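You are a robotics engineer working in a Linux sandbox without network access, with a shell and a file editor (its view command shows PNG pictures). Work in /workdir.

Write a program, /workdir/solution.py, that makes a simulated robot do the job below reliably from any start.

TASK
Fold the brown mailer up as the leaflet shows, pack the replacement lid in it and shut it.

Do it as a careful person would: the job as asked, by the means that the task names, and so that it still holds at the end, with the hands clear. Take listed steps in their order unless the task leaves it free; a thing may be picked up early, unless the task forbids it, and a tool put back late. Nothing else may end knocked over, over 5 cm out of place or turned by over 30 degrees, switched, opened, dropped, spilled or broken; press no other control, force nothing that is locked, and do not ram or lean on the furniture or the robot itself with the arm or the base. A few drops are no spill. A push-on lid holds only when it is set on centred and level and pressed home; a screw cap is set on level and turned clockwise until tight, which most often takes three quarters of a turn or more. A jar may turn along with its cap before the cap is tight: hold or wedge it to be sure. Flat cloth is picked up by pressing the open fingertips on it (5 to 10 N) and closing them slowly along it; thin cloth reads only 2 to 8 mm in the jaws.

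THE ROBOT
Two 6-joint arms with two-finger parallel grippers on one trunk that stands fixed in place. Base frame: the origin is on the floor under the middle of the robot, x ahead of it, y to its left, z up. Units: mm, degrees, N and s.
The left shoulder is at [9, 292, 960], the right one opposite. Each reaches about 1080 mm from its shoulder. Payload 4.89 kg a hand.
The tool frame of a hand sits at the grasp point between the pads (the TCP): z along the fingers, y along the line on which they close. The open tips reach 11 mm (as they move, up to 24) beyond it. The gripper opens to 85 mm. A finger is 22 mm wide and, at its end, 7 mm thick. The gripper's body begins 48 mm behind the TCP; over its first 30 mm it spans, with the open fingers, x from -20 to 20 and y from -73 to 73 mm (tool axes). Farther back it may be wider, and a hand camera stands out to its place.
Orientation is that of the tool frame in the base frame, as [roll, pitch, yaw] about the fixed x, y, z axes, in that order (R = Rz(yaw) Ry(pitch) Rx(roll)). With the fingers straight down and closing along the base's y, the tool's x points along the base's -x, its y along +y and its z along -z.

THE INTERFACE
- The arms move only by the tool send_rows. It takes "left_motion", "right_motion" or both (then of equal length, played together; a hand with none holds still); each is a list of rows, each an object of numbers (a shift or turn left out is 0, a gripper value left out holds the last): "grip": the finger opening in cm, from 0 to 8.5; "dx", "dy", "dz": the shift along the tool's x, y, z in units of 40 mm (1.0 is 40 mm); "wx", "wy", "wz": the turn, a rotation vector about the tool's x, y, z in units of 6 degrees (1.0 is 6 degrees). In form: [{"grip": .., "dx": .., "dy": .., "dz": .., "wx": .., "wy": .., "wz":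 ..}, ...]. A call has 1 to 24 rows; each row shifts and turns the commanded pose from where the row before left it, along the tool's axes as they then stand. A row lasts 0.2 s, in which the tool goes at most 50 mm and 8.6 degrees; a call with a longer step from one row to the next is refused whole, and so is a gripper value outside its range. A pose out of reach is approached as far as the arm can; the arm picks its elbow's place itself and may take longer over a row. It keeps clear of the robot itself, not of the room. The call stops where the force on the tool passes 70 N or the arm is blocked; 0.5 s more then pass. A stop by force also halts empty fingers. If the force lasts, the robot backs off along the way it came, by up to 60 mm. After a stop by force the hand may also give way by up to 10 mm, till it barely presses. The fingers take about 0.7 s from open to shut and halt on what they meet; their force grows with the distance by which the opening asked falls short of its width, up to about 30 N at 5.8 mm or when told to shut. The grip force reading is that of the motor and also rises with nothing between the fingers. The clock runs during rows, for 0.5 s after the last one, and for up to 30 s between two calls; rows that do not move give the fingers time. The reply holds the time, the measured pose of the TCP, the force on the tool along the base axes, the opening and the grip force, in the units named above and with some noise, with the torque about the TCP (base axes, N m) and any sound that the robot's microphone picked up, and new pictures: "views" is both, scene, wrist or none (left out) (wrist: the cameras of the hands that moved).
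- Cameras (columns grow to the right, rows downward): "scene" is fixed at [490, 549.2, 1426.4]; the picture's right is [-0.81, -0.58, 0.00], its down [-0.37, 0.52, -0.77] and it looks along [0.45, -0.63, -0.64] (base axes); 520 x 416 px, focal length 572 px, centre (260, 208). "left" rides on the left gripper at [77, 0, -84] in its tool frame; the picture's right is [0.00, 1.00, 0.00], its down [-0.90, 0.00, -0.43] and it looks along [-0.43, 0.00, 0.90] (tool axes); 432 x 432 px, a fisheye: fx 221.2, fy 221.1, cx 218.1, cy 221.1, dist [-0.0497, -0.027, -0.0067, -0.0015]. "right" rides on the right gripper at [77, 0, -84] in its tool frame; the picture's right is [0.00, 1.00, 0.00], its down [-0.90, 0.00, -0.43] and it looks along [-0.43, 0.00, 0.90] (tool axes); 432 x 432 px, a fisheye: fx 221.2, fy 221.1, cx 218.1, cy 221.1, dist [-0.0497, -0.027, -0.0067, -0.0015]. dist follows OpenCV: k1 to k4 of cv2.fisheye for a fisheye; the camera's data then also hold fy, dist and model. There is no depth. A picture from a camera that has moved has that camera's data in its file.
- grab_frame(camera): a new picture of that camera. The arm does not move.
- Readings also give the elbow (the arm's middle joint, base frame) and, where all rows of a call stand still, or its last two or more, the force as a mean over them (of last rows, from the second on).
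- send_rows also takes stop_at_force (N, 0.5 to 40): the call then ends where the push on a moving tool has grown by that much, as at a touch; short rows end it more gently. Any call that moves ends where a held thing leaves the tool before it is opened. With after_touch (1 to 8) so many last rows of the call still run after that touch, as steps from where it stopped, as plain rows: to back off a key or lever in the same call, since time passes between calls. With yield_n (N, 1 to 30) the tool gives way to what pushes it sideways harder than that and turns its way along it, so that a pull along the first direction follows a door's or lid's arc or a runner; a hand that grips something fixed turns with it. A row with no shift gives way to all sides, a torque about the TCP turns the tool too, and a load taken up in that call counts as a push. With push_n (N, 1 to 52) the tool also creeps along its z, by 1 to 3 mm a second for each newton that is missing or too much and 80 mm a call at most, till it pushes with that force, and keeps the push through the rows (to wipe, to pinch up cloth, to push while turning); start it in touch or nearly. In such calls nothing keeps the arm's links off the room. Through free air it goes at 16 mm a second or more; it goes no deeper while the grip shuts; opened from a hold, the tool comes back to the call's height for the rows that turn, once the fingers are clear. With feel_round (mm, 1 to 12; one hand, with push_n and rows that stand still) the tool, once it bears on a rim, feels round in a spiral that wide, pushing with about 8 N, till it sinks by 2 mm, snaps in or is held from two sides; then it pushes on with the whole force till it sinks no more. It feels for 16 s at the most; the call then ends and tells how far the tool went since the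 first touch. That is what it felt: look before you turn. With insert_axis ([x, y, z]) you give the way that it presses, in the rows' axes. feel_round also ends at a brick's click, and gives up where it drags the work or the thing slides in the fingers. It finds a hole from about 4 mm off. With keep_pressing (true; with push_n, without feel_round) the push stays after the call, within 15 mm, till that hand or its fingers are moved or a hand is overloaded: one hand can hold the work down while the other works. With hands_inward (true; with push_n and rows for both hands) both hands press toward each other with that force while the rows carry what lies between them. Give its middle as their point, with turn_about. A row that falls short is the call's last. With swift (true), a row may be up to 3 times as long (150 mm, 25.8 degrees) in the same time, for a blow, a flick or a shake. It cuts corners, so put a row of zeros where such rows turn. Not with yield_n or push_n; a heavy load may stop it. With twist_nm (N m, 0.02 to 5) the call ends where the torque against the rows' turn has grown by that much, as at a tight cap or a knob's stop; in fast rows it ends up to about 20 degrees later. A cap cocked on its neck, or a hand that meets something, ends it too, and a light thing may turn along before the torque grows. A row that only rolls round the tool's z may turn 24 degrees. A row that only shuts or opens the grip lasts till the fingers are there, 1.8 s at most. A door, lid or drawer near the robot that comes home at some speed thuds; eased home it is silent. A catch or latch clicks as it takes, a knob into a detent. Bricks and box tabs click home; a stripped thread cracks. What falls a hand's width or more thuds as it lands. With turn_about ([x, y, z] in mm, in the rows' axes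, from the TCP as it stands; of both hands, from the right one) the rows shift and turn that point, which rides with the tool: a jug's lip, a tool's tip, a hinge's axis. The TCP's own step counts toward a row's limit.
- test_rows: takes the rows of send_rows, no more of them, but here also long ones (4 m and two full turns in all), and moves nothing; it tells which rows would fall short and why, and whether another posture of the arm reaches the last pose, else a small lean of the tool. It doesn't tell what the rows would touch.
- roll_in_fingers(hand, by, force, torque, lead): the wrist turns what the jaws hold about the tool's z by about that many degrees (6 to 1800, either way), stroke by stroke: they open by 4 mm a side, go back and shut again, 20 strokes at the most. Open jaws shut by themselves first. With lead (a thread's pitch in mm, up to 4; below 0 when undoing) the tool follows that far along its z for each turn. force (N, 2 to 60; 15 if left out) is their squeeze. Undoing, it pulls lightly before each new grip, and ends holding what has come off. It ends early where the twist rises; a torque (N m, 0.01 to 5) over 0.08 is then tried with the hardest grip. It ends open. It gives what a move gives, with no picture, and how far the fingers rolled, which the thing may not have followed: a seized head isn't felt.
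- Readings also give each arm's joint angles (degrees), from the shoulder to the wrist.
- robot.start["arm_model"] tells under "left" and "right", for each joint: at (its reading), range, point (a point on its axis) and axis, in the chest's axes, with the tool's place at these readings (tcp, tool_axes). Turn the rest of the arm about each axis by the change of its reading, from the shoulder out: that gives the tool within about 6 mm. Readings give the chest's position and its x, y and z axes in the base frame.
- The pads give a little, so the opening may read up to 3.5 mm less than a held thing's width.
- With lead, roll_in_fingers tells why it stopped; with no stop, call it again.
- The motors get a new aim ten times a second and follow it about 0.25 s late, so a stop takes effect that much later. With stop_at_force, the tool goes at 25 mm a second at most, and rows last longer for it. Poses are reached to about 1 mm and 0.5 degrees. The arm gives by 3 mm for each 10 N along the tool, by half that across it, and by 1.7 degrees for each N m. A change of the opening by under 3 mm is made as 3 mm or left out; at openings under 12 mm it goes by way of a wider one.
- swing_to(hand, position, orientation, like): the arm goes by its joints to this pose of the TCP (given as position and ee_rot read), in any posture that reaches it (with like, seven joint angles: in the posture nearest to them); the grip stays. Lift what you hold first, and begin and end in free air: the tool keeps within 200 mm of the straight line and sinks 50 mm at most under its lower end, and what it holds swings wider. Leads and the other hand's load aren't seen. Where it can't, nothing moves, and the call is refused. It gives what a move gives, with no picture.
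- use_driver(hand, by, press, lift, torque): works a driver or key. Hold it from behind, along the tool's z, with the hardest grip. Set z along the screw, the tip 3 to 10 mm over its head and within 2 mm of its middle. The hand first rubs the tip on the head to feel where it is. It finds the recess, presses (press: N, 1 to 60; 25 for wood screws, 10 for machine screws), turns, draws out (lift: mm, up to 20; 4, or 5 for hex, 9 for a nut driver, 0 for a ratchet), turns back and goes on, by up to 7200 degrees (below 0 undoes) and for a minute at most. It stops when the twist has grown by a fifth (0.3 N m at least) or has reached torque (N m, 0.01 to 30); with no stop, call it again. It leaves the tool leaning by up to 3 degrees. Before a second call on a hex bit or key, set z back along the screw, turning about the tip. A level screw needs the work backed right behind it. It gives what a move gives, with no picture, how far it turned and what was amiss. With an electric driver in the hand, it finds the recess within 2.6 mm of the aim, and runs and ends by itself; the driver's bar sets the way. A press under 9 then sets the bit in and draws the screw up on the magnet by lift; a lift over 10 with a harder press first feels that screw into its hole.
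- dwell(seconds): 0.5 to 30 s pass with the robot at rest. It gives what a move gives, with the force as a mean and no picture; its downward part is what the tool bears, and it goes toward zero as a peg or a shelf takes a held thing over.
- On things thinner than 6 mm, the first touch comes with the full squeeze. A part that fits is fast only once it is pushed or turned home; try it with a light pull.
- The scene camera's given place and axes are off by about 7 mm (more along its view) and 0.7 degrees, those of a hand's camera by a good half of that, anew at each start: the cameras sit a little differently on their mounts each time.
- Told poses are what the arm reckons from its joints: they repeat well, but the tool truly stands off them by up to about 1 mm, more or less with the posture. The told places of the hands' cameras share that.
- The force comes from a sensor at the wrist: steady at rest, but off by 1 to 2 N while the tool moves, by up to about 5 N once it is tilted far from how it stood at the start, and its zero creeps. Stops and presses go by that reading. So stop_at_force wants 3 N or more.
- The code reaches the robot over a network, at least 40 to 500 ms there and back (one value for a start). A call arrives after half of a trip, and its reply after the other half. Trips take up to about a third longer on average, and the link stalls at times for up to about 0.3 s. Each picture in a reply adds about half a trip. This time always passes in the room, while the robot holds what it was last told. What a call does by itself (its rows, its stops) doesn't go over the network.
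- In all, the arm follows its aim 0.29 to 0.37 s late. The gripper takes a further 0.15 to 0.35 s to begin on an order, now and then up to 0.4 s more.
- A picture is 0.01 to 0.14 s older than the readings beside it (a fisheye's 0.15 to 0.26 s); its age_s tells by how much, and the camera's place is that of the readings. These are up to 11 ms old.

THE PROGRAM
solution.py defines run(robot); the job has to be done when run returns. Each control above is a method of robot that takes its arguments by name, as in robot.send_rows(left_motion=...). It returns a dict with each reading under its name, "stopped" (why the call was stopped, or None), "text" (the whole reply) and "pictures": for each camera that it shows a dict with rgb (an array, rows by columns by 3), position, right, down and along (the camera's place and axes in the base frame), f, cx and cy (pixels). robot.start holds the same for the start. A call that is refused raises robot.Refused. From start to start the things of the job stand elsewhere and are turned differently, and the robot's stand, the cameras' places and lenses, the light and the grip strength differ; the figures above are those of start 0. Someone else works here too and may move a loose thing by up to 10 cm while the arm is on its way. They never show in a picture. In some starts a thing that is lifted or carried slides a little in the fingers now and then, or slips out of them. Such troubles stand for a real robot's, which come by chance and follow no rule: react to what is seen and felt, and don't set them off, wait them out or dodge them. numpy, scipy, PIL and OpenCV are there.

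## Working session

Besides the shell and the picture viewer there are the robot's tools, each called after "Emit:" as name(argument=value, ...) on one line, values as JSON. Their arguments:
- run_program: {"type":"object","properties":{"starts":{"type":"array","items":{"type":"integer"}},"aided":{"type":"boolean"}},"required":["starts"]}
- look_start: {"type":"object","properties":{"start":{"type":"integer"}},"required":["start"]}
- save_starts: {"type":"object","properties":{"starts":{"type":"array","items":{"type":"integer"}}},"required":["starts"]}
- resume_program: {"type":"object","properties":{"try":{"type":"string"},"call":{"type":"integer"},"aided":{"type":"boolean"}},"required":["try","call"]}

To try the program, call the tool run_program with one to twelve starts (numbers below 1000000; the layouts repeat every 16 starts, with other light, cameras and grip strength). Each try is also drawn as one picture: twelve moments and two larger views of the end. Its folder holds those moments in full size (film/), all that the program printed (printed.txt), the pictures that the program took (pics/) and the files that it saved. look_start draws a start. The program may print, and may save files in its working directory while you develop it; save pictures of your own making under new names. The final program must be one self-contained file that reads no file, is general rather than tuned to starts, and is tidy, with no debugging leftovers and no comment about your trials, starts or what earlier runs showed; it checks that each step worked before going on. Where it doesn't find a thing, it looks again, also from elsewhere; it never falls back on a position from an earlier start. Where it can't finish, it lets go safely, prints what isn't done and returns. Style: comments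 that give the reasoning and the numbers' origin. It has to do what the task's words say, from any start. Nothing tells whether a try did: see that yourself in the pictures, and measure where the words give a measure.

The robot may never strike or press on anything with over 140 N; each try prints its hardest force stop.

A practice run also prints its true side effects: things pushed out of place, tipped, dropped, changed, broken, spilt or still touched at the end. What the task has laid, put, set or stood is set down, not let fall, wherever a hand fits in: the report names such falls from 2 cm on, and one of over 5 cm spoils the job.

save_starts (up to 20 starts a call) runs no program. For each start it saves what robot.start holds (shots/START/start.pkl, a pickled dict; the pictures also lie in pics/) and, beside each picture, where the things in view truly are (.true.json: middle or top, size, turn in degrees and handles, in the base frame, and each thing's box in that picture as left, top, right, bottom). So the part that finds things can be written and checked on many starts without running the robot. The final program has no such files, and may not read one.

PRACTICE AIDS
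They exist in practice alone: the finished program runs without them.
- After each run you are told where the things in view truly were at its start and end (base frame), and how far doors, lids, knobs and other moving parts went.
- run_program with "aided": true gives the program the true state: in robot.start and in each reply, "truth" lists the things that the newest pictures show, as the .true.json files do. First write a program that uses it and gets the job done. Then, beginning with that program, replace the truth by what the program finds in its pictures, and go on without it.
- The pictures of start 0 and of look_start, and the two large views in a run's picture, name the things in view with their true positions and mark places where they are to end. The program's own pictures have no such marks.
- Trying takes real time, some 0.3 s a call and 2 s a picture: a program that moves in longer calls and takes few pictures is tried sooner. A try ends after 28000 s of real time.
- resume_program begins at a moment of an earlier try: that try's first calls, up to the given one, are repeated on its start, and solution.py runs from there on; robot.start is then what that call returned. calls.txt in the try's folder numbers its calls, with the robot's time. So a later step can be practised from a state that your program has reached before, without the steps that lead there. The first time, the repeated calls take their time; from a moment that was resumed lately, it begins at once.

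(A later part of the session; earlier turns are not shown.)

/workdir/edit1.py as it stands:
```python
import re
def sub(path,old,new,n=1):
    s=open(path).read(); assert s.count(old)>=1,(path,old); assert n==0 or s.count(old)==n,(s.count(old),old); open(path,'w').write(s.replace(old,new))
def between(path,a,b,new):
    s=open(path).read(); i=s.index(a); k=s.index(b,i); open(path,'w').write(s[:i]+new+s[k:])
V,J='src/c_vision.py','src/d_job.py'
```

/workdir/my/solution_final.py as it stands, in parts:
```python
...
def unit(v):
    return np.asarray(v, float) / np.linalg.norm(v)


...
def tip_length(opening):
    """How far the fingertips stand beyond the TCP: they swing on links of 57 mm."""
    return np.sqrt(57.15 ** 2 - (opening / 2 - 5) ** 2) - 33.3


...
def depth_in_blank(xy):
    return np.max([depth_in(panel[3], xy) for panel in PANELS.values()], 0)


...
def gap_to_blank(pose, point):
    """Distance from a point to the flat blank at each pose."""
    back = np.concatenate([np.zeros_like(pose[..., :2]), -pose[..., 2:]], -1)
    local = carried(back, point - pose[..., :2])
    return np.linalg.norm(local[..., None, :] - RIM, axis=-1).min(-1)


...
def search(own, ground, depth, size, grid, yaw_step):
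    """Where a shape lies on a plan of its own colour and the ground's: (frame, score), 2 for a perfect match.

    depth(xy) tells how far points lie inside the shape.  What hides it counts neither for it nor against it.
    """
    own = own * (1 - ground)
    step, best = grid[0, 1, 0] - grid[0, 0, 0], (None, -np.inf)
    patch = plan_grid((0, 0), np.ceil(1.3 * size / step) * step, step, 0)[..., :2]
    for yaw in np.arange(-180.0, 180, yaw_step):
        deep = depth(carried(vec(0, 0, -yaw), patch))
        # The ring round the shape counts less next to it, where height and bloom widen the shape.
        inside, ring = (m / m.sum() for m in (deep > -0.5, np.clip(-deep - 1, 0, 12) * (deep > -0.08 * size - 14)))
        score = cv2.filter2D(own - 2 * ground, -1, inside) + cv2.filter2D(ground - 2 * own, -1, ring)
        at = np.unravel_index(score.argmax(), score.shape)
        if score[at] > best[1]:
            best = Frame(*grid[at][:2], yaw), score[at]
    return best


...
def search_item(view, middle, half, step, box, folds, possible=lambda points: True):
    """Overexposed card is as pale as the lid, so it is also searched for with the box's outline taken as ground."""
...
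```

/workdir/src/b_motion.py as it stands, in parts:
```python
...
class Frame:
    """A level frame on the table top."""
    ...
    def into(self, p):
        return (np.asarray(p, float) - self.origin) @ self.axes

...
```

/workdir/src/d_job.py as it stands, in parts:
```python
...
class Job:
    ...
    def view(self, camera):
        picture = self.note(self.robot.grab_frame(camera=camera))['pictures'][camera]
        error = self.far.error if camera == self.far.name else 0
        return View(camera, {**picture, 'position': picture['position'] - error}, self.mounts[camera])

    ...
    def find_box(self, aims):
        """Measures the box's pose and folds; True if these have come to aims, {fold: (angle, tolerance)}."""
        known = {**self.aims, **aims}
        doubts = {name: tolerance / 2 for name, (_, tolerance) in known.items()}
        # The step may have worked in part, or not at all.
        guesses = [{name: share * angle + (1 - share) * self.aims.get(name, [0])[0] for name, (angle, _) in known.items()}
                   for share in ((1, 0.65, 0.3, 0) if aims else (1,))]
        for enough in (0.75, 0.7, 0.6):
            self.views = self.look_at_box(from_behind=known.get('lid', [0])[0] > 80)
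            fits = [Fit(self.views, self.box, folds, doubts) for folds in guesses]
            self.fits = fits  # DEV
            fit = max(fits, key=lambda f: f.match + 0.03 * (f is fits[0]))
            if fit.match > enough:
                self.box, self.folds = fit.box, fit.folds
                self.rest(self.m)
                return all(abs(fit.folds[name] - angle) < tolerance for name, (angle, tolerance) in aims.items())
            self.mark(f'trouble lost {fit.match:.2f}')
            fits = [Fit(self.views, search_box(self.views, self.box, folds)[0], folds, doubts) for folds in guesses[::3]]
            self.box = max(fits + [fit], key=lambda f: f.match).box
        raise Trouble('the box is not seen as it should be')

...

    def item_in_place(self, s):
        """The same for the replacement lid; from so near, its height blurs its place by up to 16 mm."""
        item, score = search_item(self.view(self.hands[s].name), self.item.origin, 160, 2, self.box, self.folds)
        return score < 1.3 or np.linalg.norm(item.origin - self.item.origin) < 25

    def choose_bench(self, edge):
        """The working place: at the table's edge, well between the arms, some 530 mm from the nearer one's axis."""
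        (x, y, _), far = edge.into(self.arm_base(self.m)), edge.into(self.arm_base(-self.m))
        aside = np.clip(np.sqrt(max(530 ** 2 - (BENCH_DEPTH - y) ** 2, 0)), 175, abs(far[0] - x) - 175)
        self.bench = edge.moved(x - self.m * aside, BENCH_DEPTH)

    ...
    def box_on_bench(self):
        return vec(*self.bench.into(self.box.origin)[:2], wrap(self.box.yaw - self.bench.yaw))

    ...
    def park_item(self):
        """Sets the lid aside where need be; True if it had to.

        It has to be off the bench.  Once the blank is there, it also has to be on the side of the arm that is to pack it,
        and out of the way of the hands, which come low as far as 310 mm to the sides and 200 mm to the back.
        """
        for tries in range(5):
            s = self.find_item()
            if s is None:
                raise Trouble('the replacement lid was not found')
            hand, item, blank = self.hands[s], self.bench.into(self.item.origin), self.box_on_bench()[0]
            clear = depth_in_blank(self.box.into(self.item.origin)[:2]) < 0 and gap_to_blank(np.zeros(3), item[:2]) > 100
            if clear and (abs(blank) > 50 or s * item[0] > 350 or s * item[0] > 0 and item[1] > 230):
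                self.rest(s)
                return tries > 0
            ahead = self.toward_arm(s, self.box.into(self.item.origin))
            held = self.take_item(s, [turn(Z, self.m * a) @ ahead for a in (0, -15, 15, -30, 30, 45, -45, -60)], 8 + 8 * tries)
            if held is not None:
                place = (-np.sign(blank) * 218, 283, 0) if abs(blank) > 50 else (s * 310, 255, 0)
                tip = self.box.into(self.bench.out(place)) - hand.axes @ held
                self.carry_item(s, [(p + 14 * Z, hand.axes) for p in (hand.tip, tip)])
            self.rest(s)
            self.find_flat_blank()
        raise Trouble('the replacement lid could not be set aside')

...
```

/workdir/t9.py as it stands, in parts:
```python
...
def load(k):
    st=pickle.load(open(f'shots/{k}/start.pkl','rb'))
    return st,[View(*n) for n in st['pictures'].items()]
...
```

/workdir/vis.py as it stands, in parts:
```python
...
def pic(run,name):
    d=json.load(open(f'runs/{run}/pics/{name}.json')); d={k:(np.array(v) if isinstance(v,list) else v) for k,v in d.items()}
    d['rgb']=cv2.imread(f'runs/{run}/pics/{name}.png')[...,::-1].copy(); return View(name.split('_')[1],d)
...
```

View /workdir/my/a.png

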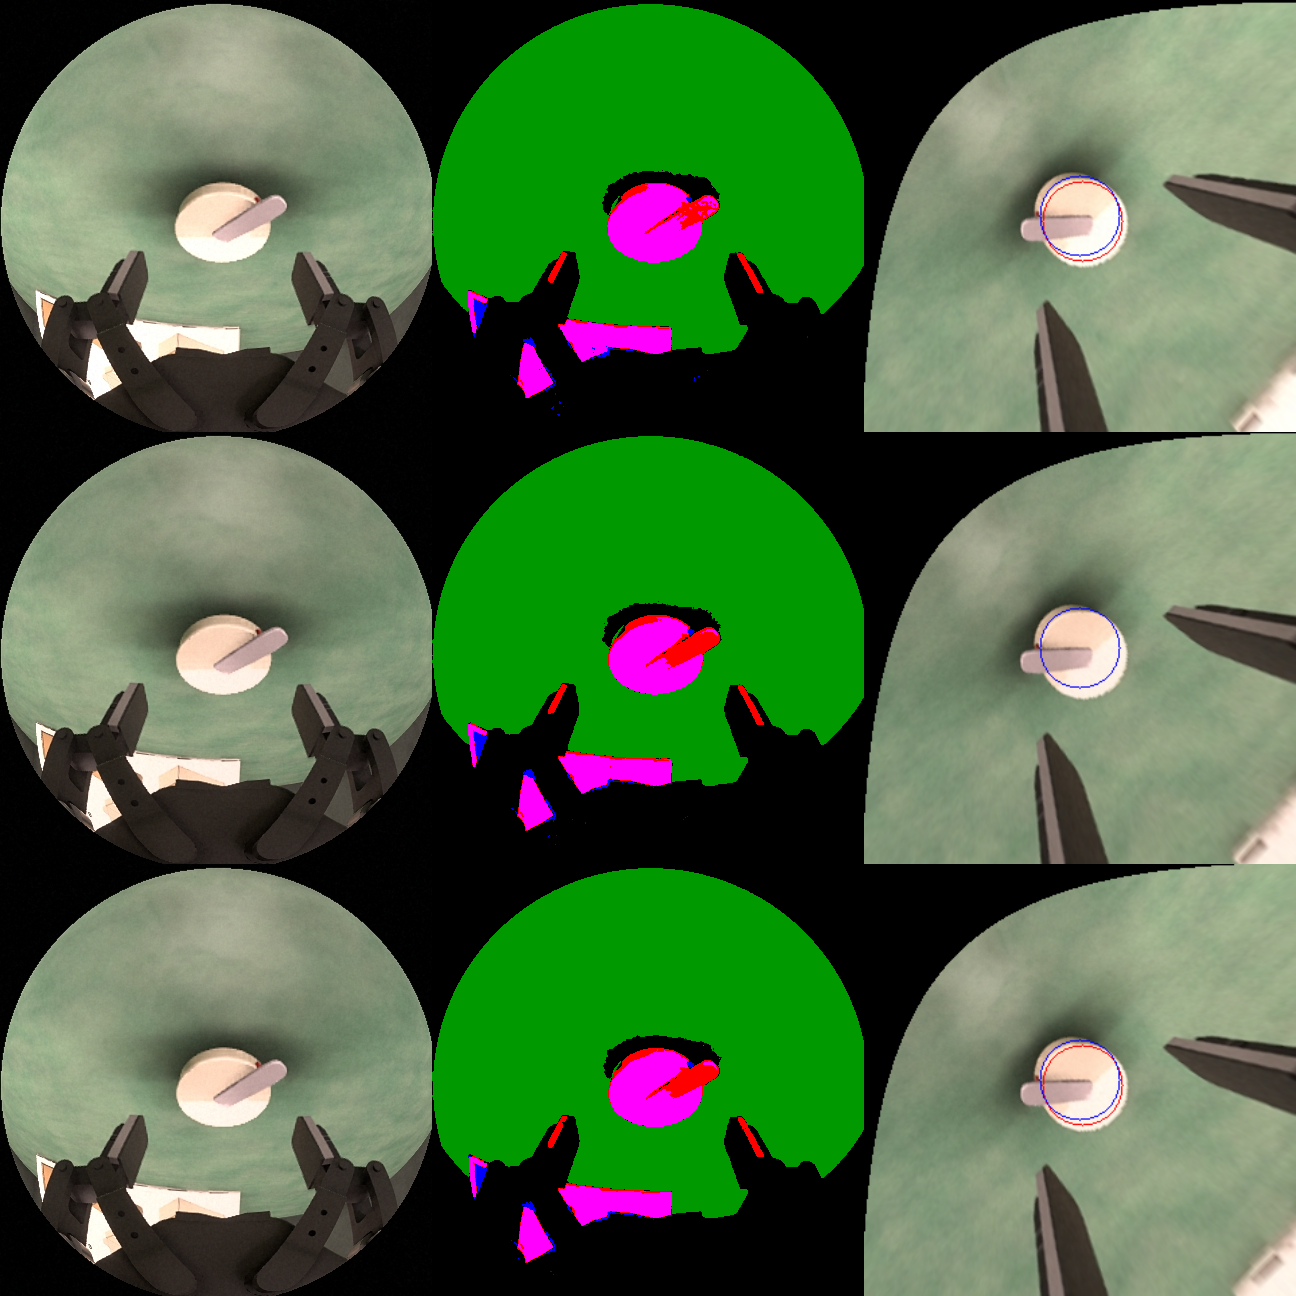

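```bash
cd /workdir && cat > t45.py <<'EOF'
from vis import *
import itertools
run='119_start263'; S=pickle.load(open(f'runs/{run}/states.pkl','rb')); d=S[737]; box=Frame(*d['box']); bench=Frame(*d['bench'])
for n,at in (('817_left',(-307.7,254.4)),('846_left',(-308.4,255)),('874_left',(-307,254.8)),('906_left',(-307.8,254.1))):
    v=pic(run,n); v.mount=d['mounts']['left']; o=bench.out([*at,0]); it,sc=search_item(v,o,160,2,box,d['folds']); print(n,round(sc,2),(it.origin-o)[:2])
# all close-ups: hand cameras about 119 mm above the table
res=[]
for run in sorted(glob.glob('runs/11[019]_*'))+sorted(glob.glob('runs/094*')):
    for f in glob.glob(run+'/pics/*.json'):
        if 'scene' in f or 'true' in f: continue
        m=json.load(open(f)); p=np.array(m['position']); ax=np.array(m['along'])
        if 852<p[2]<866 and abs(ax[2]+0.74)<0.02:
            v=pic(run[5:],f.split('/')[-1][:-5]); R=np.column_stack([m['right'],m['down'],m['along']])@np.array([[0,1,0],[-.9,0,-.43],[-.43,0,.9]])
            tip=p+R@[-77,0,84+tip_length(85)]; o=vec(*(tip[:2]+2.4*unit(R[:2,0])),TABLE)
            out=[]
            for sh in ((0,0),(35,0),(0,-35),(-60,0),(0,90)):
                q=o+[*sh,0]; it,sc=search_item(v,q,110,2,Frame(0,0),{},lambda pts:np.linalg.norm(pts-q,axis=-1)<70); out.append('%.2f/%2.0f'%(sc,np.linalg.norm(it.origin-q)))
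            print(run[5:],f.split('/')[-1][:-5],*out)
EOF
python3 t45.py
```

```text
817_left 1.62 [160. 158.]
846_left 1.72 [160. 158.]
874_left 1.75 [158. 160.]
906_left 1.6 [8. 8.]
110_start256 785_right 1.31/13 1.39/30 1.31/30 1.09/62 0.71/92
110_start257 761_right 1.78/ 6 1.78/35 1.77/30 1.44/60 0.73/88
110_start258 735_right 1.74/16 1.75/26 1.72/28 1.30/66 0.78/88
110_start259 799_left 1.55/16 1.47/46 1.46/45 1.40/49 0.91/77
110_start260 750_left 1.49/14 1.51/37 1.45/44 1.30/55 1.07/72
110_start261 779_left 1.52/ 6 1.52/38 1.52/38 1.32/54 0.85/84
110_start262 809_right 1.14/67 0.82/85 1.39/40 0.99/75 0.48/109
110_start262 838_right 1.62/10 1.60/26 1.61/31 1.37/62 0.67/92
111_start264 829_left 1.54/10 1.52/37 1.52/42 1.28/57 0.86/80
111_start266 767_right 1.60/14 1.70/36 1.61/22 1.35/62 0.76/92
111_start267 775_right 1.67/10 1.67/34 1.67/26 1.41/56 0.72/92
111_start267 814_left 0.67/90 0.65/96 1.52/58 0.62/106 0.63/112
111_start267 840_right 1.66/12 1.66/38 1.66/24 1.36/57 0.64/84
111_start268 746_right 1.69/14 1.70/37 1.70/20 1.44/58 0.78/96
111_start269 718_left 1.61/ 4 1.62/36 1.66/40 1.42/54 0.95/82
111_start270 791_left 1.56/21 1.56/31 1.44/47 1.07/67 1.16/68
111_start271 769_right 1.57/ 4 1.57/34 1.57/30 1.45/58 0.80/88
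119_start263 156_left 1.83/ 7 1.82/33 1.84/40 1.57/50 0.91/80
119_start263 874_left 1.67/ 4 1.70/34 1.72/38 1.47/50 0.96/78
119_start263 846_left 1.67/ 6 1.70/33 1.71/38 1.47/50 0.94/78
119_start263 906_left 1.65/ 8 1.70/34 1.69/40 1.45/50 0.97/78
119_start263 037_left 1.83/ 8 1.82/28 1.83/39 1.48/54 0.84/84
119_start263 817_left 1.67/ 6 1.70/33 1.73/38 1.47/50 0.95/78
119_start265 972_left 1.46/16 1.45/30 1.62/40 1.33/58 1.04/71
119_start265 156_left 1.51/ 6 1.51/30 1.64/38 1.30/60 0.80/81
119_start265 034_left 0.74/151 0.69/115 0.80/154 0.69/117 1.33/20
119_start265 061_left 1.43/17 1.43/21 1.60/38 1.21/62 0.82/79
119_start272 791_right 1.47/ 4 1.52/29 1.47/34 1.27/62 0.80/88
119_start274 722_right 1.82/ 7 1.82/33 1.79/28 1.42/60 0.80/84
119_start275 140_left 1.57/14 1.51/26 1.61/37 1.18/66 0.71/88
119_start275 038_left 1.56/18 1.51/14 1.59/36 1.10/70 0.64/89
119_start275 822_left 1.46/11 1.45/26 1.62/39 1.17/64 0.88/79
119_start276 132_left 1.58/ 8 1.59/34 1.65/34 1.47/56 0.71/88
119_start276 812_left 1.65/ 3 1.65/32 1.74/36 1.41/56 0.84/82
119_start276 035_left 1.58/ 4 1.59/30 1.66/36 1.41/56 0.72/86
119_start285 135_left 1.44/ 2 1.45/34 1.57/37 1.36/58 0.75/85
119_start285 824_left 1.45/13 1.45/30 1.66/40 1.35/54 1.01/70
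119_start285 036_left 1.51/ 2 1.51/34 1.67/38 1.37/58 0.86/81
094_start248 898_left 1.65/10 1.64/34 1.60/42 1.31/61 0.91/78
094_start249 874_left 1.53/ 9 1.53/31 1.57/40 1.24/60 0.87/80
094_start250 878_right 1.45/16 1.59/34 1.45/18 1.24/60 0.78/92
094_start251 865_right 0.92/84 1.23/72 0.68/116 0.83/129 1.47/56
094_start251 903_right 1.64/10 1.63/35 1.64/26 1.47/54 0.73/92
094_start252 840_right 1.57/ 8 1.58/32 1.58/32 1.40/58 0.80/84
094_start253 845_left 1.09/71 1.61/44 1.30/58 0.52/97 0.58/116
094_start253 884_left 1.59/ 6 1.60/33 1.55/40 1.18/60 0.87/82
094_start254 841_left 1.50/16 1.51/37 1.46/44 1.24/57 1.14/70
094_start255 852_right 1.61/ 6 1.61/32 1.61/32 1.46/58 0.81/88
```

```bash
cd /workdir && cat > e.py <<'EOF'
from edit1 import *
sub(V,"        score = cv2.filter2D(own - 2 * ground, -1, inside) + cv2.filter2D(ground - 2 * own, -1, ring)\n",
"        score = sum(cv2.filter2D(plan, -1, weights, borderType=cv2.BORDER_CONSTANT)\n                    for plan, weights in ((own - 2 * ground, inside), (ground - 2 * own, ring)))\n")
between(J,"    def item_in_place(self, s):","    def choose_bench(",'''    def item_in_place(self, s):
        """The same for the replacement lid; from so near, its height blurs its place by up to 20 mm."""
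        def off(points):
            return np.linalg.norm(points - self.item.origin, axis=-1)

        item, score = search_item(self.view(self.hands[s].name), self.item.origin, 110, 2, self.box, self.folds,
                                  lambda points: off(points) < 70)
        return score > 1 and off(item.origin) < 30

''')
sub(J,"clear = depth_in_blank(self.box.into(self.item.origin)[:2]) < 0 and gap_to_blank(np.zeros(3), item[:2]) > 100","clear = depth_in_blank(item) < 0 and gap_to_blank(np.zeros(3), item) > 100")
sub(J,"self.hands[s], self.bench.into(self.item.origin), self.box_on_bench()[0]","self.hands[s], self.bench.into(self.item.origin)[:2], self.box_on_bench()[0]")
sub(J,"f.match + 0.03 * (f is fits[0]))","f.match + 0.05 * (f is fits[0]))  # a real failure shows by 0.07 or more")
EOF
python3 e.py; python3 t45.py | cut -c1-60 | awk 'NR<=4 || $3+0<1.45 || substr($3,6)+0>15'; timeout 550 python3 t9.py 2>&1 | tail -5
```

```text
817_left 1.62 [6. 6.]
846_left 1.62 [6. 6.]
874_left 1.61 [4. 4.]
906_left 1.6 [8. 8.]
110_start256 785_right 1.31/13 1.39/30 1.31/30 1.09/62 0.60/
110_start258 735_right 1.74/16 1.75/26 1.72/28 1.26/66 0.66/
110_start259 799_left 1.55/16 1.47/46 1.46/45 1.39/49 0.90/7
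110_start262 809_right 1.14/67 0.82/85 1.39/40 0.99/75 0.31/
111_start267 814_left 0.63/90 0.62/96 1.52/58 0.53/114 0.44/
111_start270 791_left 1.56/21 1.56/31 1.44/47 1.06/67 1.16/6
119_start265 972_left 1.46/16 1.45/30 1.62/40 1.33/58 1.03/7
119_start265 034_left 0.54/102 0.54/112 0.34/129 0.54/114 1.
119_start265 061_left 1.43/17 1.43/21 1.60/38 1.20/60 0.80/8
119_start275 038_left 1.56/18 1.51/14 1.59/36 1.10/70 0.63/9
119_start285 135_left 1.44/ 2 1.45/34 1.57/37 1.32/58 0.74/8
094_start250 878_right 1.45/16 1.59/34 1.45/18 1.24/60 0.60/
094_start251 865_right 0.90/91 1.22/72 0.49/120 0.42/129 1.4
094_start253 845_left 1.04/69 1.61/44 1.26/58 0.50/97 0.38/1
094_start254 841_left 1.50/16 1.51/37 1.46/44 1.24/57 1.14/7
96 min score 1.1801655
```

Emit:
run_program(starts=[280,277,279,281,286,273,278,283], aided=true)

```text
start 280: the program ran to its end; ended at 1696 s after 829 calls; force stops 0; side effects: none; picture: runs/120_start280/film.png
truly, at the start (base frame, mm): brown mailer middle [469.0, 646.0, 741.0], turned -37.0 degrees; replacement lid middle [594.0, 353.0, 756.0], turned 47.0 degrees; brown mailer inside top [471.0, 649.0, 743.0], turned -37.0 degrees; brown mailer right front ear middle [510.0, 510.0, 741.0], turned to -0.0 degrees (shut 90.0, open 0.0); brown mailer front wall middle [417.0, 578.0, 741.0], turned to 0.0 degrees (shut 90.0, open 0.0); brown mailer right outer wall middle [567.0, 572.0, 741.0], turned to -0.0 degrees (shut 90.0, open 0.0); brown mailer right wall top middle [592.0, 553.0, 741.0], turned to 0.0 degrees (shut 90.0, open 0.0); brown mailer left front ear middle [326.0, 648.0, 741.0], turned to -0.0 degrees (shut 90.0, open 0.0); brown mailer right inner wall middle [618.0, 534.0, 741.0], turned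 to 0.0 degrees (shut 90.0, open 0.0); brown mailer right back ear middle [611.0, 644.0, 741.0], turned to 0.0 degrees (shut 90.0, open 0.0); brown mailer left outer wall middle [371.0, 720.0, 741.0], turned to -0.0 degrees (shut 90.0, open 0.0); brown mailer back wall middle [520.0, 714.0, 741.0], turned to -0.0 degrees (shut 90.0, open 0.0); brown mailer left wall top middle [345.0, 739.0, 741.0], turned to 0.0 degrees (shut 90.0, open 0.0); brown mailer left back ear middle [428.0, 782.0, 741.0], turned to 0.0 degrees (shut 90.0, open 0.0); brown mailer left inner wall middle [320.0, 759.0, 741.0], turned to 0.0 degrees (shut 90.0, open 0.0)
truly, at the end (base frame, mm): brown mailer left wall top middle [545.0, 442.0, 799.0], turned to 92.5 degrees (shut 90.0, open 0.0); brown mailer left outer wall middle [543.0, 445.0, 771.0], turned to 89.5 degrees (shut 90.0, open 0.0); brown mailer left inner wall middle [548.0, 440.0, 771.0], turned to 86.8 degrees (shut 90.0, open 0.0); brown mailer lid middle [610.0, 380.0, 797.0], turned to 91.5 degrees (shut 90.0, open 0.0); brown mailer back wall middle [649.0, 420.0, 771.0], turned to 90.9 degrees (shut 90.0, open 0.0); leaflet middle [790.0, 833.0, 873.0], turned -63.0 degrees; brown mailer front wall middle [570.0, 339.0, 770.0], turned to 89.5 degrees (shut 90.0, open 0.0); brown mailer right wall top middle [675.0, 317.0, 800.0], turned to 85.6 degrees (shut 90.0, open 0.0); brown mailer right inner wall middle [672.0, 319.0, 772.0], turned to 93.7 degrees (shut 90.0, open 0.0); brown mailer right outer wall middle [677.0, 315.0, 771.0], turned to 89.5 degrees (shut 90.0, open 0.0)
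truly, parts that move: brown mailer right front ear turns from 90 (shut) to 0 (open) degrees: -0 at the start, -48.4 to 147.6 on the way, 89.5 at the end; brown mailer front wall turns from 90 (shut) to 0 (open) degrees: 0 at the start, 0 to 152 on the way, 89.5 at the end; brown mailer right outer wall turns from 90 (shut) to 0 (open) degrees: -0 at the start, -0 to 90.4 on the way, 89.5 at the end; brown mailer right wall top turns from 90 (shut) to 0 (open) degrees: 0 at the start, -0.1 to 99.6 on the way, 85.6 at the end; brown mailer left front ear turns from 90 (shut) to 0 (open) degrees: -0 at the start, -48.4 to 148.9 on the way, 89.5 at the end; brown mailer right inner wall turns from 90 (shut) to 0 (open) degrees: 0 at the start, -0.1 to 109.8 on the way, 93.7 at the end; brown mailer right back ear turns from 90 (shut) to 0 (open) degrees: 0 at the start, -44.5 to 152.4 on the way, 89.5 at the end; brown mailer left outer wall turns from 90 (shut) to 0 (open) degrees: -0 at the start, -0 to 90.4 on the way, 89.5 at the end

start 277: the program ran to its end; ended at 1874 s after 850 calls; force stops 0; side effects: none; picture: runs/120_start277/film.png
truly, at the start (base frame, mm): brown mailer middle [488.0, 555.0, 741.0], turned -51.0 degrees; replacement lid middle [680.0, 354.0, 756.0], turned 130.0 degrees; brown mailer inside top [491.0, 557.0, 743.0], turned -51.0 degrees; brown mailer front wall middle [422.0, 501.0, 741.0], turned to -0.0 degrees (shut 90.0, open 0.0); brown mailer left front ear middle [350.0, 590.0, 741.0], turned to -0.0 degrees (shut 90.0, open 0.0); brown mailer right front ear middle [495.0, 412.0, 741.0], turned to -0.0 degrees (shut 90.0, open 0.0); brown mailer left outer wall middle [410.0, 649.0, 741.0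], turned to -0.0 degrees (shut 90.0, open 0.0); brown mailer right outer wall middle [565.0, 460.0, 741.0], turned to -0.0 degrees (shut 90.0, open 0.0); brown mailer left wall top middle [390.0, 675.0, 741.0], turned to 0.0 degrees (shut 90.0, open 0.0); brown mailer back wall middle [554.0, 609.0, 741.0], turned to -0.0 degrees (shut 90.0, open 0.0); brown mailer right wall top middle [586.0, 435.0, 741.0], turned to 0.0 degrees (shut 90.0, open 0.0); brown mailer left inner wall middle [369.0, 699.0, 741.0], turned to 0.0 degrees (shut 90.0, open 0.0); brown mailer left back ear middle [480.0, 697.0, 741.0], turned to 0.0 degrees (shut 90.0, open 0.0); brown mailer right inner wall middle [606.0, 410.0, 741.0], turned to 0.0 degrees (shut 90.0, open 0.0); brown mailer right back ear middle [625.0, 519.0, 741.0], turned to 0.0 degrees (shut 90.0, open 0.0); brown mailer lid middle [619.0, 662.0, 741.0], turned to -0.0 degrees (shut 90.0, open 0.0)
truly, at the end (base frame, mm): brown mailer left wall top middle [575.0, 475.0, 799.0], turned to 92.5 degrees (shut 90.0, open 0.0); brown mailer left outer wall middle [572.0, 478.0, 771.0], turned to 89.5 degrees (shut 90.0, open 0.0); brown mailer left inner wall middle [578.0, 473.0, 771.0], turned to 86.7 degrees (shut 90.0, open 0.0); brown mailer lid middle [641.0, 414.0, 797.0], turned to 91.5 degrees (shut 90.0, open 0.0); brown mailer back wall middle [679.0, 454.0, 771.0], turned to 90.9 degrees (shut 90.0, open 0.0); brown mailer front wall middle [601.0, 372.0, 770.0], turned to 89.5 degrees (shut 90.0, open 0.0); leaflet middle [778.0, 915.0, 873.0], turned -26.0 degrees; brown mailer right wall top middle [706.0, 351.0, 800.0], turned to 89.0 degrees (shut 90.0, open 0.0)
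truly, parts that move: brown mailer front wall turns from 90 (shut) to 0 (open) degrees: -0 at the start, -0 to 151.3 on the way, 89.5 at the end; brown mailer left front ear turns from 90 (shut) to 0 (open) degrees: -0 at the start, -46.2 to 151.7 on the way, 89.5 at the end; brown mailer right front ear turns from 90 (shut) to 0 (open) degrees: -0 at the start, -46.2 to 151.6 on the way, 89.5 at the end; brown mailer left outer wall turns from 90 (shut) to 0 (open) degrees: -0 at the start, -0 to 90.4 on the way, 89.5 at the end; brown mailer right outer wall turns from 90 (shut) to 0 (open) degrees: -0 at the start, -0 to 90.4 on the way, 89.5 at the end; brown mailer left wall top turns from 90 (shut) to 0 (open) degrees: 0 at the start, 0 to 99.5 on the way, 92.5 at the end; brown mailer back wall turns from 90 (shut) to 0 (open) degrees: -0 at the start, -0 to 153.2 on the way, 90.9 at the end; brown mailer right wall top turns from 90 (shut) to 0 (open) degrees: 0 at the start, 0 to 98.7 on the way, 89 at the end

start 279: the program ran to its end; ended at 1666 s after 832 calls; force stops 0; side effects: none; picture: runs/120_start279/film.png
truly, at the start (base frame, mm): brown mailer middle [534.0, 653.0, 741.0], turned -2.0 degrees; replacement lid middle [800.0, 258.0, 756.0], turned 1.0 degrees; brown mailer inside top [534.0, 657.0, 743.0], turned -2.0 degrees; brown mailer left back ear middle [422.0, 741.0, 741.0], turned to 0.0 degrees (shut 90.0, open 0.0); brown mailer left lid wing middle [437.0, 827.0, 741.0], turned to 0.0 degrees (shut 90.0, open 0.0); brown mailer left inner wall middle [347.0, 660.0, 741.0], turned to 0.0 degrees (shut 90.0, open 0.0); brown mailer left wall top middle [379.0, 659.0, 741.0], turned to 0.0 degrees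 (shut 90.0, open 0.0); brown mailer left outer wall middle [412.0, 657.0, 741.0], turned to -0.0 degrees (shut 90.0, open 0.0); brown mailer lid middle [540.0, 822.0, 741.0], turned to -0.0 degrees (shut 90.0, open 0.0); brown mailer back wall middle [537.0, 738.0, 741.0], turned to -0.0 degrees (shut 90.0, open 0.0); brown mailer left front ear middle [416.0, 573.0, 741.0], turned to -0.0 degrees (shut 90.0, open 0.0); brown mailer tuck flap middle [544.0, 902.0, 741.0], turned to -0.0 degrees (shut 90.0, open 0.0); brown mailer front wall middle [531.0, 568.0, 741.0], turned to 0.0 degrees (shut 90.0, open 0.0); brown mailer right lid wing middle [644.0, 819.0, 741.0], turned to 0.0 degrees (shut 90.0, open 0.0); brown mailer right back ear middle [652.0, 732.0, 741.0], turned to 0.0 degrees (shut 90.0, open 0.0); brown mailer right outer wall middle [656.0, 648.0, 741.0], turned to -0.0 degrees (shut 90.0, open 0.0)
truly, at the end (base frame, mm): brown mailer left wall top middle [575.0, 482.0, 799.0], turned to 93.3 degrees (shut 90.0, open 0.0); brown mailer left outer wall middle [573.0, 484.0, 771.0], turned to 89.5 degrees (shut 90.0, open 0.0); brown mailer left lid wing middle [583.0, 475.0, 776.0], turned to 96.5 degrees (shut 90.0, open 0.0); brown mailer left inner wall middle [578.0, 479.0, 771.0], turned to 86.0 degrees (shut 90.0, open 0.0); brown mailer lid middle [640.0, 419.0, 797.0], turned to 91.5 degrees (shut 90.0, open 0.0); brown mailer back wall middle [679.0, 458.0, 771.0], turned to 90.9 degrees (shut 90.0, open 0.0); brown mailer front wall middle [599.0, 378.0, 770.0], turned to 89.5 degrees (shut 90.0, open 0.0); brown mailer right wall top middle [703.0, 355.0, 799.0], turned to 90.8 degrees (shut 90.0, open 0.0)
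truly, parts that move: brown mailer left back ear turns from 90 (shut) to 0 (open) degrees: 0 at the start, -52.7 to 149 on the way, 89.5 at the end; brown mailer left lid wing turns from 90 (shut) to 0 (open) degrees: 0 at the start, 0 to 162.6 on the way, 96.5 at the end; brown mailer left inner wall turns from 90 (shut) to 0 (open) degrees: 0 at the start, 0 to 110.3 on the way, 86 at the end; brown mailer left wall top turns from 90 (shut) to 0 (open) degrees: 0 at the start, 0 to 99.4 on the way, 93.3 at the end; brown mailer left outer wall turns from 90 (shut) to 0 (open) degrees: -0 at the start, -0 to 90.4 on the way, 89.5 at the end; brown mailer lid turns from 90 (shut) to 0 (open) degrees: -0 at the start, -61.8 to 91.5 on the way, 91.5 at the end; brown mailer back wall turns from 90 (shut) to 0 (open) degrees: -0 at the start, -0 to 153.1 on the way, 90.9 at the end; brown mailer left front ear turns from 90 (shut) to 0 (open) degrees: -0 at the start, -37.8 to 151.2 on the way, 89.5 at the end

start 281: the program ran to its end; ended at 1662 s after 873 calls; force stops 0; side effects: none; picture: runs/120_start281/film.png
truly, at the start (base frame, mm): brown mailer middle [456.0, 560.0, 741.0], turned -55.0 degrees; replacement lid middle [681.0, 388.0, 756.0], turned -156.0 degrees; brown mailer inside top [459.0, 562.0, 743.0], turned -55.0 degrees; brown mailer front wall middle [386.0, 511.0, 741.0], turned to 0.0 degrees (shut 90.0, open 0.0); brown mailer left front ear middle [321.0, 606.0, 741.0], turned to -0.0 degrees (shut 90.0, open 0.0); brown mailer left outer wall middle [386.0, 661.0, 741.0], turned to -0.0 degrees (shut 90.0, open 0.0); brown mailer right front ear middle [452.0, 418.0, 741.0], turned to -0.0 degrees (shut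 90.0, open 0.0); brown mailer left wall top middle [367.0, 687.0, 741.0], turned to 0.0 degrees (shut 90.0, open 0.0); brown mailer right outer wall middle [526.0, 460.0, 741.0], turned to -0.0 degrees (shut 90.0, open 0.0); brown mailer back wall middle [526.0, 609.0, 741.0], turned to -0.0 degrees (shut 90.0, open 0.0); brown mailer left inner wall middle [349.0, 713.0, 741.0], turned to 0.0 degrees (shut 90.0, open 0.0); brown mailer right wall top middle [544.0, 433.0, 741.0], turned to 0.0 degrees (shut 90.0, open 0.0); brown mailer left back ear middle [459.0, 702.0, 741.0], turned to 0.0 degrees (shut 90.0, open 0.0); brown mailer right back ear middle [590.0, 514.0, 741.0], turned to 0.0 degrees (shut 90.0, open 0.0); brown mailer right inner wall middle [562.0, 407.0, 741.0], turned to 0.0 degrees (shut 90.0, open 0.0); brown mailer lid middle [595.0, 657.0, 741.0], turned to -0.0 degrees (shut 90.0, open 0.0)
truly, at the end (base frame, mm): brown mailer left wall top middle [553.0, 436.0, 799.0], turned to 93.1 degrees (shut 90.0, open 0.0); brown mailer left outer wall middle [550.0, 438.0, 771.0], turned to 89.5 degrees (shut 90.0, open 0.0); brown mailer left inner wall middle [555.0, 433.0, 771.0], turned to 86.2 degrees (shut 90.0, open 0.0); brown mailer lid middle [616.0, 371.0, 797.0], turned to 91.5 degrees (shut 90.0, open 0.0); brown mailer back wall middle [656.0, 410.0, 771.0], turned to 90.9 degrees (shut 90.0, open 0.0); brown mailer front wall middle [575.0, 331.0, 770.0], turned to 89.5 degrees (shut 90.0, open 0.0); brown mailer right wall top middle [678.0, 306.0, 800.0], turned to 90.1 degrees (shut 90.0, open 0.0); brown mailer right inner wall middle [676.0, 309.0, 771.0], turned to 89.2 degrees (shut 90.0, open 0.0)
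truly, parts that move: brown mailer front wall turns from 90 (shut) to 0 (open) degrees: 0 at the start, 0 to 148.7 on the way, 89.5 at the end; brown mailer left front ear turns from 90 (shut) to 0 (open) degrees: -0 at the start, -35.5 to 145.1 on the way, 89.5 at the end; brown mailer left outer wall turns from 90 (shut) to 0 (open) degrees: -0 at the start, -0 to 90.4 on the way, 89.5 at the end; brown mailer right front ear turns from 90 (shut) to 0 (open) degrees: -0 at the start, -35.5 to 148 on the way, 89.5 at the end; brown mailer left wall top turns from 90 (shut) to 0 (open) degrees: 0 at the start, 0 to 99.6 on the way, 93.1 at the end; brown mailer right outer wall turns from 90 (shut) to 0 (open) degrees: -0 at the start, -0 to 90.4 on the way, 89.5 at the end; brown mailer back wall turns from 90 (shut) to 0 (open) degrees: -0 at the start, -0 to 150.7 on the way, 90.9 at the end; brown mailer left inner wall turns from 90 (shut) to 0 (open) degrees: 0 at the start, 0 to 109.7 on the way, 86.2 at the end

start 286: the program ran to its end; ended at 1922 s after 875 calls; force stops 0; side effects: none; picture: runs/120_start286/film.png
truly, at the start (base frame, mm): brown mailer middle [506.0, 572.0, 741.0], turned -87.0 degrees; replacement lid middle [593.0, 388.0, 756.0], turned -73.0 degrees; brown mailer inside top [510.0, 572.0, 743.0], turned -87.0 degrees; brown mailer right front ear middle [428.0, 453.0, 741.0], turned to -0.0 degrees (shut 90.0, open 0.0); brown mailer front wall middle [421.0, 567.0, 741.0], turned to 0.0 degrees (shut 90.0, open 0.0); brown mailer right outer wall middle [513.0, 450.0, 741.0], turned to -0.0 degrees (shut 90.0, open 0.0); brown mailer right wall top middle [515.0, 418.0, 741.0], turned to 0.0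 degrees (shut 90.0, open 0.0); brown mailer right inner wall middle [516.0, 386.0, 741.0], turned to 0.0 degrees (shut 90.0, open 0.0); brown mailer left front ear middle [416.0, 682.0, 741.0], turned to -0.0 degrees (shut 90.0, open 0.0); brown mailer right back ear middle [596.0, 462.0, 741.0], turned to 0.0 degrees (shut 90.0, open 0.0); brown mailer back wall middle [592.0, 577.0, 741.0], turned to -0.0 degrees (shut 90.0, open 0.0); brown mailer left outer wall middle [499.0, 694.0, 741.0], turned to -0.0 degrees (shut 90.0, open 0.0); brown mailer left wall top middle [498.0, 727.0, 741.0], turned to 0.0 degrees (shut 90.0, open 0.0); brown mailer left back ear middle [584.0, 691.0, 741.0], turned to 0.0 degrees (shut 90.0, open 0.0); brown mailer left inner wall middle [496.0, 759.0, 741.0], turned to 0.0 degrees (shut 90.0, open 0.0); brown mailer right lid wing middle [682.0, 478.0, 741.0], turned to 0.0 degrees (shut 90.0, open 0.0)
truly, at the end (base frame, mm): brown mailer left wall top middle [559.0, 430.0, 799.0], turned to 93.4 degrees (shut 90.0, open 0.0); brown mailer left outer wall middle [557.0, 432.0, 771.0], turned to 89.5 degrees (shut 90.0, open 0.0); brown mailer left inner wall middle [562.0, 427.0, 771.0], turned to 85.9 degrees (shut 90.0, open 0.0); brown mailer lid middle [622.0, 366.0, 797.0], turned to 91.5 degrees (shut 90.0, open 0.0); brown mailer back wall middle [662.0, 404.0, 771.0], turned to 90.9 degrees (shut 90.0, open 0.0); brown mailer front wall middle [581.0, 326.0, 770.0], turned to 89.5 degrees (shut 90.0, open 0.0); brown mailer right wall top middle [685.0, 301.0, 800.0], turned to 89.1 degrees (shut 90.0, open 0.0); brown mailer right inner wall middle [682.0, 303.0, 771.0], turned to 90.2 degrees (shut 90.0, open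 0.0)
truly, parts that move: brown mailer right front ear turns from 90 (shut) to 0 (open) degrees: -0 at the start, -38.8 to 148.7 on the way, 89.5 at the end; brown mailer front wall turns from 90 (shut) to 0 (open) degrees: 0 at the start, 0 to 149.5 on the way, 89.5 at the end; brown mailer right outer wall turns from 90 (shut) to 0 (open) degrees: -0 at the start, -0 to 90.4 on the way, 89.5 at the end; brown mailer right wall top turns from 90 (shut) to 0 (open) degrees: 0 at the start, 0 to 98.9 on the way, 89.1 at the end; brown mailer right inner wall turns from 90 (shut) to 0 (open) degrees: 0 at the start, 0 to 108.9 on the way, 90.2 at the end; brown mailer left front ear turns from 90 (shut) to 0 (open) degrees: -0 at the start, -38.8 to 148.9 on the way, 89.5 at the end; brown mailer right back ear turns from 90 (shut) to 0 (open) degrees: 0 at the start, -46.8 to 152.5 on the way, 89.5 at the end; brown mailer back wall turns from 90 (shut) to 0 (open) degrees: -0 at the start, -0 to 151.4 on the way, 90.9 at the end

start 273: the program ran to its end; ended at 1769 s after 881 calls; force stops 0; side effects: none; picture: runs/120_start273/film.png
truly, at the start (base frame, mm): brown mailer middle [730.0, -118.0, 741.0], turned -74.0 degrees; replacement lid middle [732.0, -416.0, 756.0], turned -124.0 degrees; brown mailer inside top [734.0, -117.0, 743.0], turned -74.0 degrees; brown mailer right front ear middle [680.0, -251.0, 741.0], turned to -0.0 degrees (shut 90.0, open 0.0); brown mailer left front ear middle [618.0, -30.0, 741.0], turned to -0.0 degrees (shut 90.0, open 0.0); brown mailer left inner wall middle [679.0, 62.0, 741.0], turned to 0.0 degrees (shut 90.0, open 0.0); brown mailer left wall top middle [688.0, 31.0, 741.0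], turned to 0.0 degrees (shut 90.0, open 0.0); brown mailer left outer wall middle [697.0, 0.0, 741.0], turned to -0.0 degrees (shut 90.0, open 0.0); brown mailer right inner wall middle [781.0, -297.0, 741.0], turned to 0.0 degrees (shut 90.0, open 0.0); brown mailer right wall top middle [772.0, -267.0, 741.0], turned to 0.0 degrees (shut 90.0, open 0.0); brown mailer front wall middle [648.0, -141.0, 741.0], turned to 0.0 degrees (shut 90.0, open 0.0); brown mailer right outer wall middle [763.0, -236.0, 741.0], turned to -0.0 degrees (shut 90.0, open 0.0); brown mailer left back ear middle [780.0, 16.0, 741.0], turned to 0.0 degrees (shut 90.0, open 0.0); brown mailer back wall middle [812.0, -94.0, 741.0], turned to -0.0 degrees (shut 90.0, open 0.0); brown mailer left lid wing middle [866.0, 28.0, 741.0], turned to 0.0 degrees (shut 90.0, open 0.0); brown mailer right back ear middle [842.0, -205.0, 741.0], turned to 0.0 degrees (shut 90.0, open 0.0)
truly, at the end (base frame, mm): brown mailer left wall top middle [697.0, 335.0, 799.0], turned to 94.0 degrees (shut 90.0, open 0.0); brown mailer left outer wall middle [696.0, 339.0, 771.0], turned to 89.5 degrees (shut 90.0, open 0.0); brown mailer left inner wall middle [697.0, 332.0, 771.0], turned to 85.3 degrees (shut 90.0, open 0.0); brown mailer lid middle [701.0, 245.0, 797.0], turned to 91.5 degrees (shut 90.0, open 0.0); brown mailer front wall middle [644.0, 243.0, 770.0], turned to 89.5 degrees (shut 90.0, open 0.0)
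truly, parts that move: brown mailer right front ear turns from 90 (shut) to 0 (open) degrees: -0 at the start, -44 to 148.8 on the way, 89.5 at the end; brown mailer left front ear turns from 90 (shut) to 0 (open) degrees: -0 at the start, -44 to 149.3 on the way, 89.5 at the end; brown mailer left inner wall turns from 90 (shut) to 0 (open) degrees: 0 at the start, 0 to 109.3 on the way, 85.3 at the end; brown mailer left wall top turns from 90 (shut) to 0 (open) degrees: 0 at the start, 0 to 99.7 on the way, 94 at the end; brown mailer left outer wall turns from 90 (shut) to 0 (open) degrees: -0 at the start, -0 to 90.4 on the way, 89.5 at the end; brown mailer right inner wall turns from 90 (shut) to 0 (open) degrees: 0 at the start, 0 to 109.2 on the way, 90 at the end; brown mailer right wall top turns from 90 (shut) to 0 (open) degrees: 0 at the start, -0.1 to 99.3 on the way, 89.2 at the end; brown mailer front wall turns from 90 (shut) to 0 (open) degrees: 0 at the start, 0 to 150.7 on the way, 89.5 at the end

start 278: the program ran to its end; ended at 1719 s after 841 calls; force stops 0; side effects: none; picture: runs/120_start278/film.png
truly, at the start (base frame, mm): brown mailer middle [805.0, -13.0, 741.0], turned 178.0 degrees; replacement lid middle [827.0, -348.0, 756.0], turned 179.0 degrees; brown mailer inside top [804.0, -17.0, 743.0], turned 178.0 degrees; brown mailer right lid wing middle [695.0, -180.0, 741.0], turned to 0.0 degrees (shut 90.0, open 0.0); brown mailer right inner wall middle [618.0, -6.0, 741.0], turned to 0.0 degrees (shut 90.0, open 0.0); brown mailer right front ear middle [693.0, 75.0, 741.0], turned to -0.0 degrees (shut 90.0, open 0.0); brown mailer right wall top middle [650.0, -7.0, 741.0], turned to -0.0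 degrees (shut 90.0, open 0.0); brown mailer tuck flap middle [795.0, -263.0, 741.0], turned to -0.0 degrees (shut 90.0, open 0.0); brown mailer right outer wall middle [682.0, -9.0, 741.0], turned to 0.0 degrees (shut 90.0, open 0.0); brown mailer right back ear middle [687.0, -93.0, 741.0], turned to 0.0 degrees (shut 90.0, open 0.0); brown mailer lid middle [798.0, -183.0, 741.0], turned to -0.0 degrees (shut 90.0, open 0.0); brown mailer front wall middle [808.0, 72.0, 741.0], turned to -0.0 degrees (shut 90.0, open 0.0); brown mailer back wall middle [801.0, -99.0, 741.0], turned to -0.0 degrees (shut 90.0, open 0.0); brown mailer left lid wing middle [901.0, -188.0, 741.0], turned to 0.0 degrees (shut 90.0, open 0.0)
truly, at the end (base frame, mm): brown mailer left wall top middle [696.0, 333.0, 799.0], turned to 93.1 degrees (shut 90.0, open 0.0); brown mailer left outer wall middle [696.0, 336.0, 771.0], turned to 89.5 degrees (shut 90.0, open 0.0); brown mailer left inner wall middle [696.0, 329.0, 771.0], turned to 86.2 degrees (shut 90.0, open 0.0); brown mailer lid middle [697.0, 243.0, 797.0], turned to 91.5 degrees (shut 90.0, open 0.0); brown mailer front wall middle [639.0, 243.0, 770.0], turned to 89.5 degrees (shut 90.0, open 0.0)
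truly, parts that move: brown mailer right lid wing turns from 90 (shut) to 0 (open) degrees: 0 at the start, 0 to 159 on the way, 93.1 at the end; brown mailer right inner wall turns from 90 (shut) to 0 (open) degrees: 0 at the start, 0 to 107.6 on the way, 89.2 at the end; brown mailer right front ear turns from 90 (shut) to 0 (open) degrees: -0 at the start, -27.9 to 149.5 on the way, 89.5 at the end; brown mailer right wall top turns from 90 (shut) to 0 (open) degrees: -0 at the start, -0 to 98.9 on the way, 90.1 at the end; brown mailer tuck flap turns from 90 (shut) to 0 (open) degrees: -0 at the start, -23.5 to 113.6 on the way, 88 at the end; brown mailer right outer wall turns from 90 (shut) to 0 (open) degrees: 0 at the start, 0 to 90.4 on the way, 89.5 at the end; brown mailer right back ear turns from 90 (shut) to 0 (open) degrees: 0 at the start, -51 to 152.2 on the way, 89.5 at the end; brown mailer lid turns from 90 (shut) to 0 (open) degrees: -0 at the start, -62.2 to 91.5 on the way, 91.5 at the end

start 283: the program ran to its end; ended at 1747 s after 792 calls; force stops 0; side effects: none; picture: runs/120_start283/film.png
truly, at the start (base frame, mm): brown mailer middle [751.0, -47.0, 741.0], turned -63.0 degrees; replacement lid middle [853.0, -381.0, 756.0], turned 141.0 degrees; brown mailer inside top [754.0, -45.0, 743.0], turned -63.0 degrees; brown mailer left inner wall middle [666.0, 120.0, 741.0], turned to 0.0 degrees (shut 90.0, open 0.0); brown mailer left wall top middle [681.0, 92.0, 741.0], turned to 0.0 degrees (shut 90.0, open 0.0); brown mailer left outer wall middle [695.0, 63.0, 741.0], turned to -0.0 degrees (shut 90.0, open 0.0); brown mailer left back ear middle [774.0, 94.0, 741.0], turned to 0.0 degrees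 (shut 90.0, open 0.0); brown mailer left front ear middle [624.0, 18.0, 741.0], turned to -0.0 degrees (shut 90.0, open 0.0); brown mailer left lid wing middle [856.0, 122.0, 741.0], turned to 0.0 degrees (shut 90.0, open 0.0); brown mailer back wall middle [827.0, -8.0, 741.0], turned to -0.0 degrees (shut 90.0, open 0.0); brown mailer front wall middle [675.0, -85.0, 741.0], turned to 0.0 degrees (shut 90.0, open 0.0); brown mailer lid middle [902.0, 30.0, 741.0], turned to -0.0 degrees (shut 90.0, open 0.0); brown mailer right front ear middle [727.0, -187.0, 741.0], turned to -0.0 degrees (shut 90.0, open 0.0); brown mailer tuck flap middle [974.0, 66.0, 741.0], turned to -0.0 degrees (shut 90.0, open 0.0); brown mailer right inner wall middle [835.0, -213.0, 741.0], turned to 0.0 degrees (shut 90.0, open 0.0); brown mailer right wall top middle [821.0, -185.0, 741.0], turned to 0.0 degrees (shut 90.0, open 0.0)
truly, at the end (base frame, mm): brown mailer left wall top middle [695.0, 346.0, 799.0], turned to 93.3 degrees (shut 90.0, open 0.0); brown mailer left outer wall middle [694.0, 349.0, 771.0], turned to 89.5 degrees (shut 90.0, open 0.0); brown mailer left inner wall middle [695.0, 342.0, 771.0], turned to 86.0 degrees (shut 90.0, open 0.0); brown mailer lid middle [699.0, 256.0, 797.0], turned to 91.5 degrees (shut 90.0, open 0.0); brown mailer front wall middle [642.0, 254.0, 770.0], turned to 89.5 degrees (shut 90.0, open 0.0)
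truly, parts that move: brown mailer left inner wall turns from 90 (shut) to 0 (open) degrees: 0 at the start, 0 to 98.9 on the way, 86 at the end; brown mailer left wall top turns from 90 (shut) to 0 (open) degrees: 0 at the start, 0 to 99.5 on the way, 93.3 at the end; brown mailer left outer wall turns from 90 (shut) to 0 (open) degrees: -0 at the start, -0 to 90.4 on the way, 89.5 at the end; brown mailer left back ear turns from 90 (shut) to 0 (open) degrees: 0 at the start, -49.1 to 149.6 on the way, 89.5 at the end; brown mailer left front ear turns from 90 (shut) to 0 (open) degrees: -0 at the start, -27.9 to 146.3 on the way, 89.5 at the end; brown mailer left lid wing turns from 90 (shut) to 0 (open) degrees: 0 at the start, 0 to 162 on the way, 96.1 at the end; brown mailer back wall turns from 90 (shut) to 0 (open) degrees: -0 at the start, -0 to 152.1 on the way, 90.9 at the end; brown mailer front wall turns from 90 (shut) to 0 (open) degrees: 0 at the start, 0 to 146.7 on the way, 89.5 at the end
```

```bash
cd /workdir; ./oddities 8; grep -c "out of reach" runs/120*/log.txt | grep -v ":0"; grep -h "ears " runs/120*/log.txt | grep -v DONE | head; grep -E "not in place|carried False|meas " runs/120*/log.txt | cut -c6-120
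```

```text
== 120_start273 
   MOVED replacement lid [732.0, -416.0, 756.0] [694.0, -461.0, 756.0]
   packed [-1.2 -5.1] 40
#881 DONE 13 tucking the fl | m 0.83 0.85 0.77 0.62 | err [1.6 0.3 0.4] | bench [ 6.  74.5  2.3] | lid=89(92) flap=83(88)
== 120_start277 
   packed [ 4.3 -5.4] 139
#850 DONE 13 tucking the fl | m 0.86 0.88 0.78 0.62 | err [ 1.2 -1.2  0.2] | bench [ 6.3 68.4  1.6] | lid=89(92) flap=88(88)
== 120_start278 
   packed [-1.1 -2. ] -46
#841 DONE 13 tucking the fl | m 0.82 0.79 0.79 0.65 | err [ 0.5 -2.7  0.3] | bench [ 2.8 70.1  0.3] | lid=89(92) flap=82(88)
== 120_start279 
   packed [-1.5 -5.9] 42
#832 DONE 13 tucking the fl | m 0.85 0.85 0.77 0.62 | err [ 0.2 -2.7 -0. ] | bench [ 0.5 69.5  0.7] | lid=89(92) flap=84(88)
== 120_start280 
   packed [ 1.7 -4.6] 88
#829 DONE 13 tucking the fl | m 0.83 0.86 0.76 0.72 | err [-0.2  1.3 -0.1] | bench [-3.9 74.7  1. ] | lid=89(92) flap=83(88)
== 120_start281 
   MOVED replacement lid [681.0, 388.0, 756.0] [659.0, 341.0, 756.0]
   packed [-1.   0.2] -113
#873 DONE 13 tucking the fl | m 0.85 0.85 0.74 0.73 | err [-1.3  1.  -0.3] | bench [ 1.6 70.8 -0.7] | lid=89(92) flap=82(88)
== 120_start283 
   packed [-1.3 -2.2] -71
#792 DONE 13 tucking the fl | m 0.85 0.86 0.79 0.73 | err [-2.3  0.4  0.7] | bench [-8.4 72.7  2.5] | lid=89(92) flap=83(88)
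== 120_start286 
   MOVED replacement lid [593.0, 388.0, 756.0] [612.0, 329.0, 756.0]
   packed [0.7 2. ] -45
#875 DONE 13 tucking the fl | m 0.85 0.86 0.77 0.67 | err [ 1.9  0.9 -0.5] | bench [ 7.6 73.2 -0.7] | lid=89(92) flap=78(88)
120_start273/log.txt:   item not in place
120_start281/log.txt:   item not in place
120_start286/log.txt:   item not in place
```

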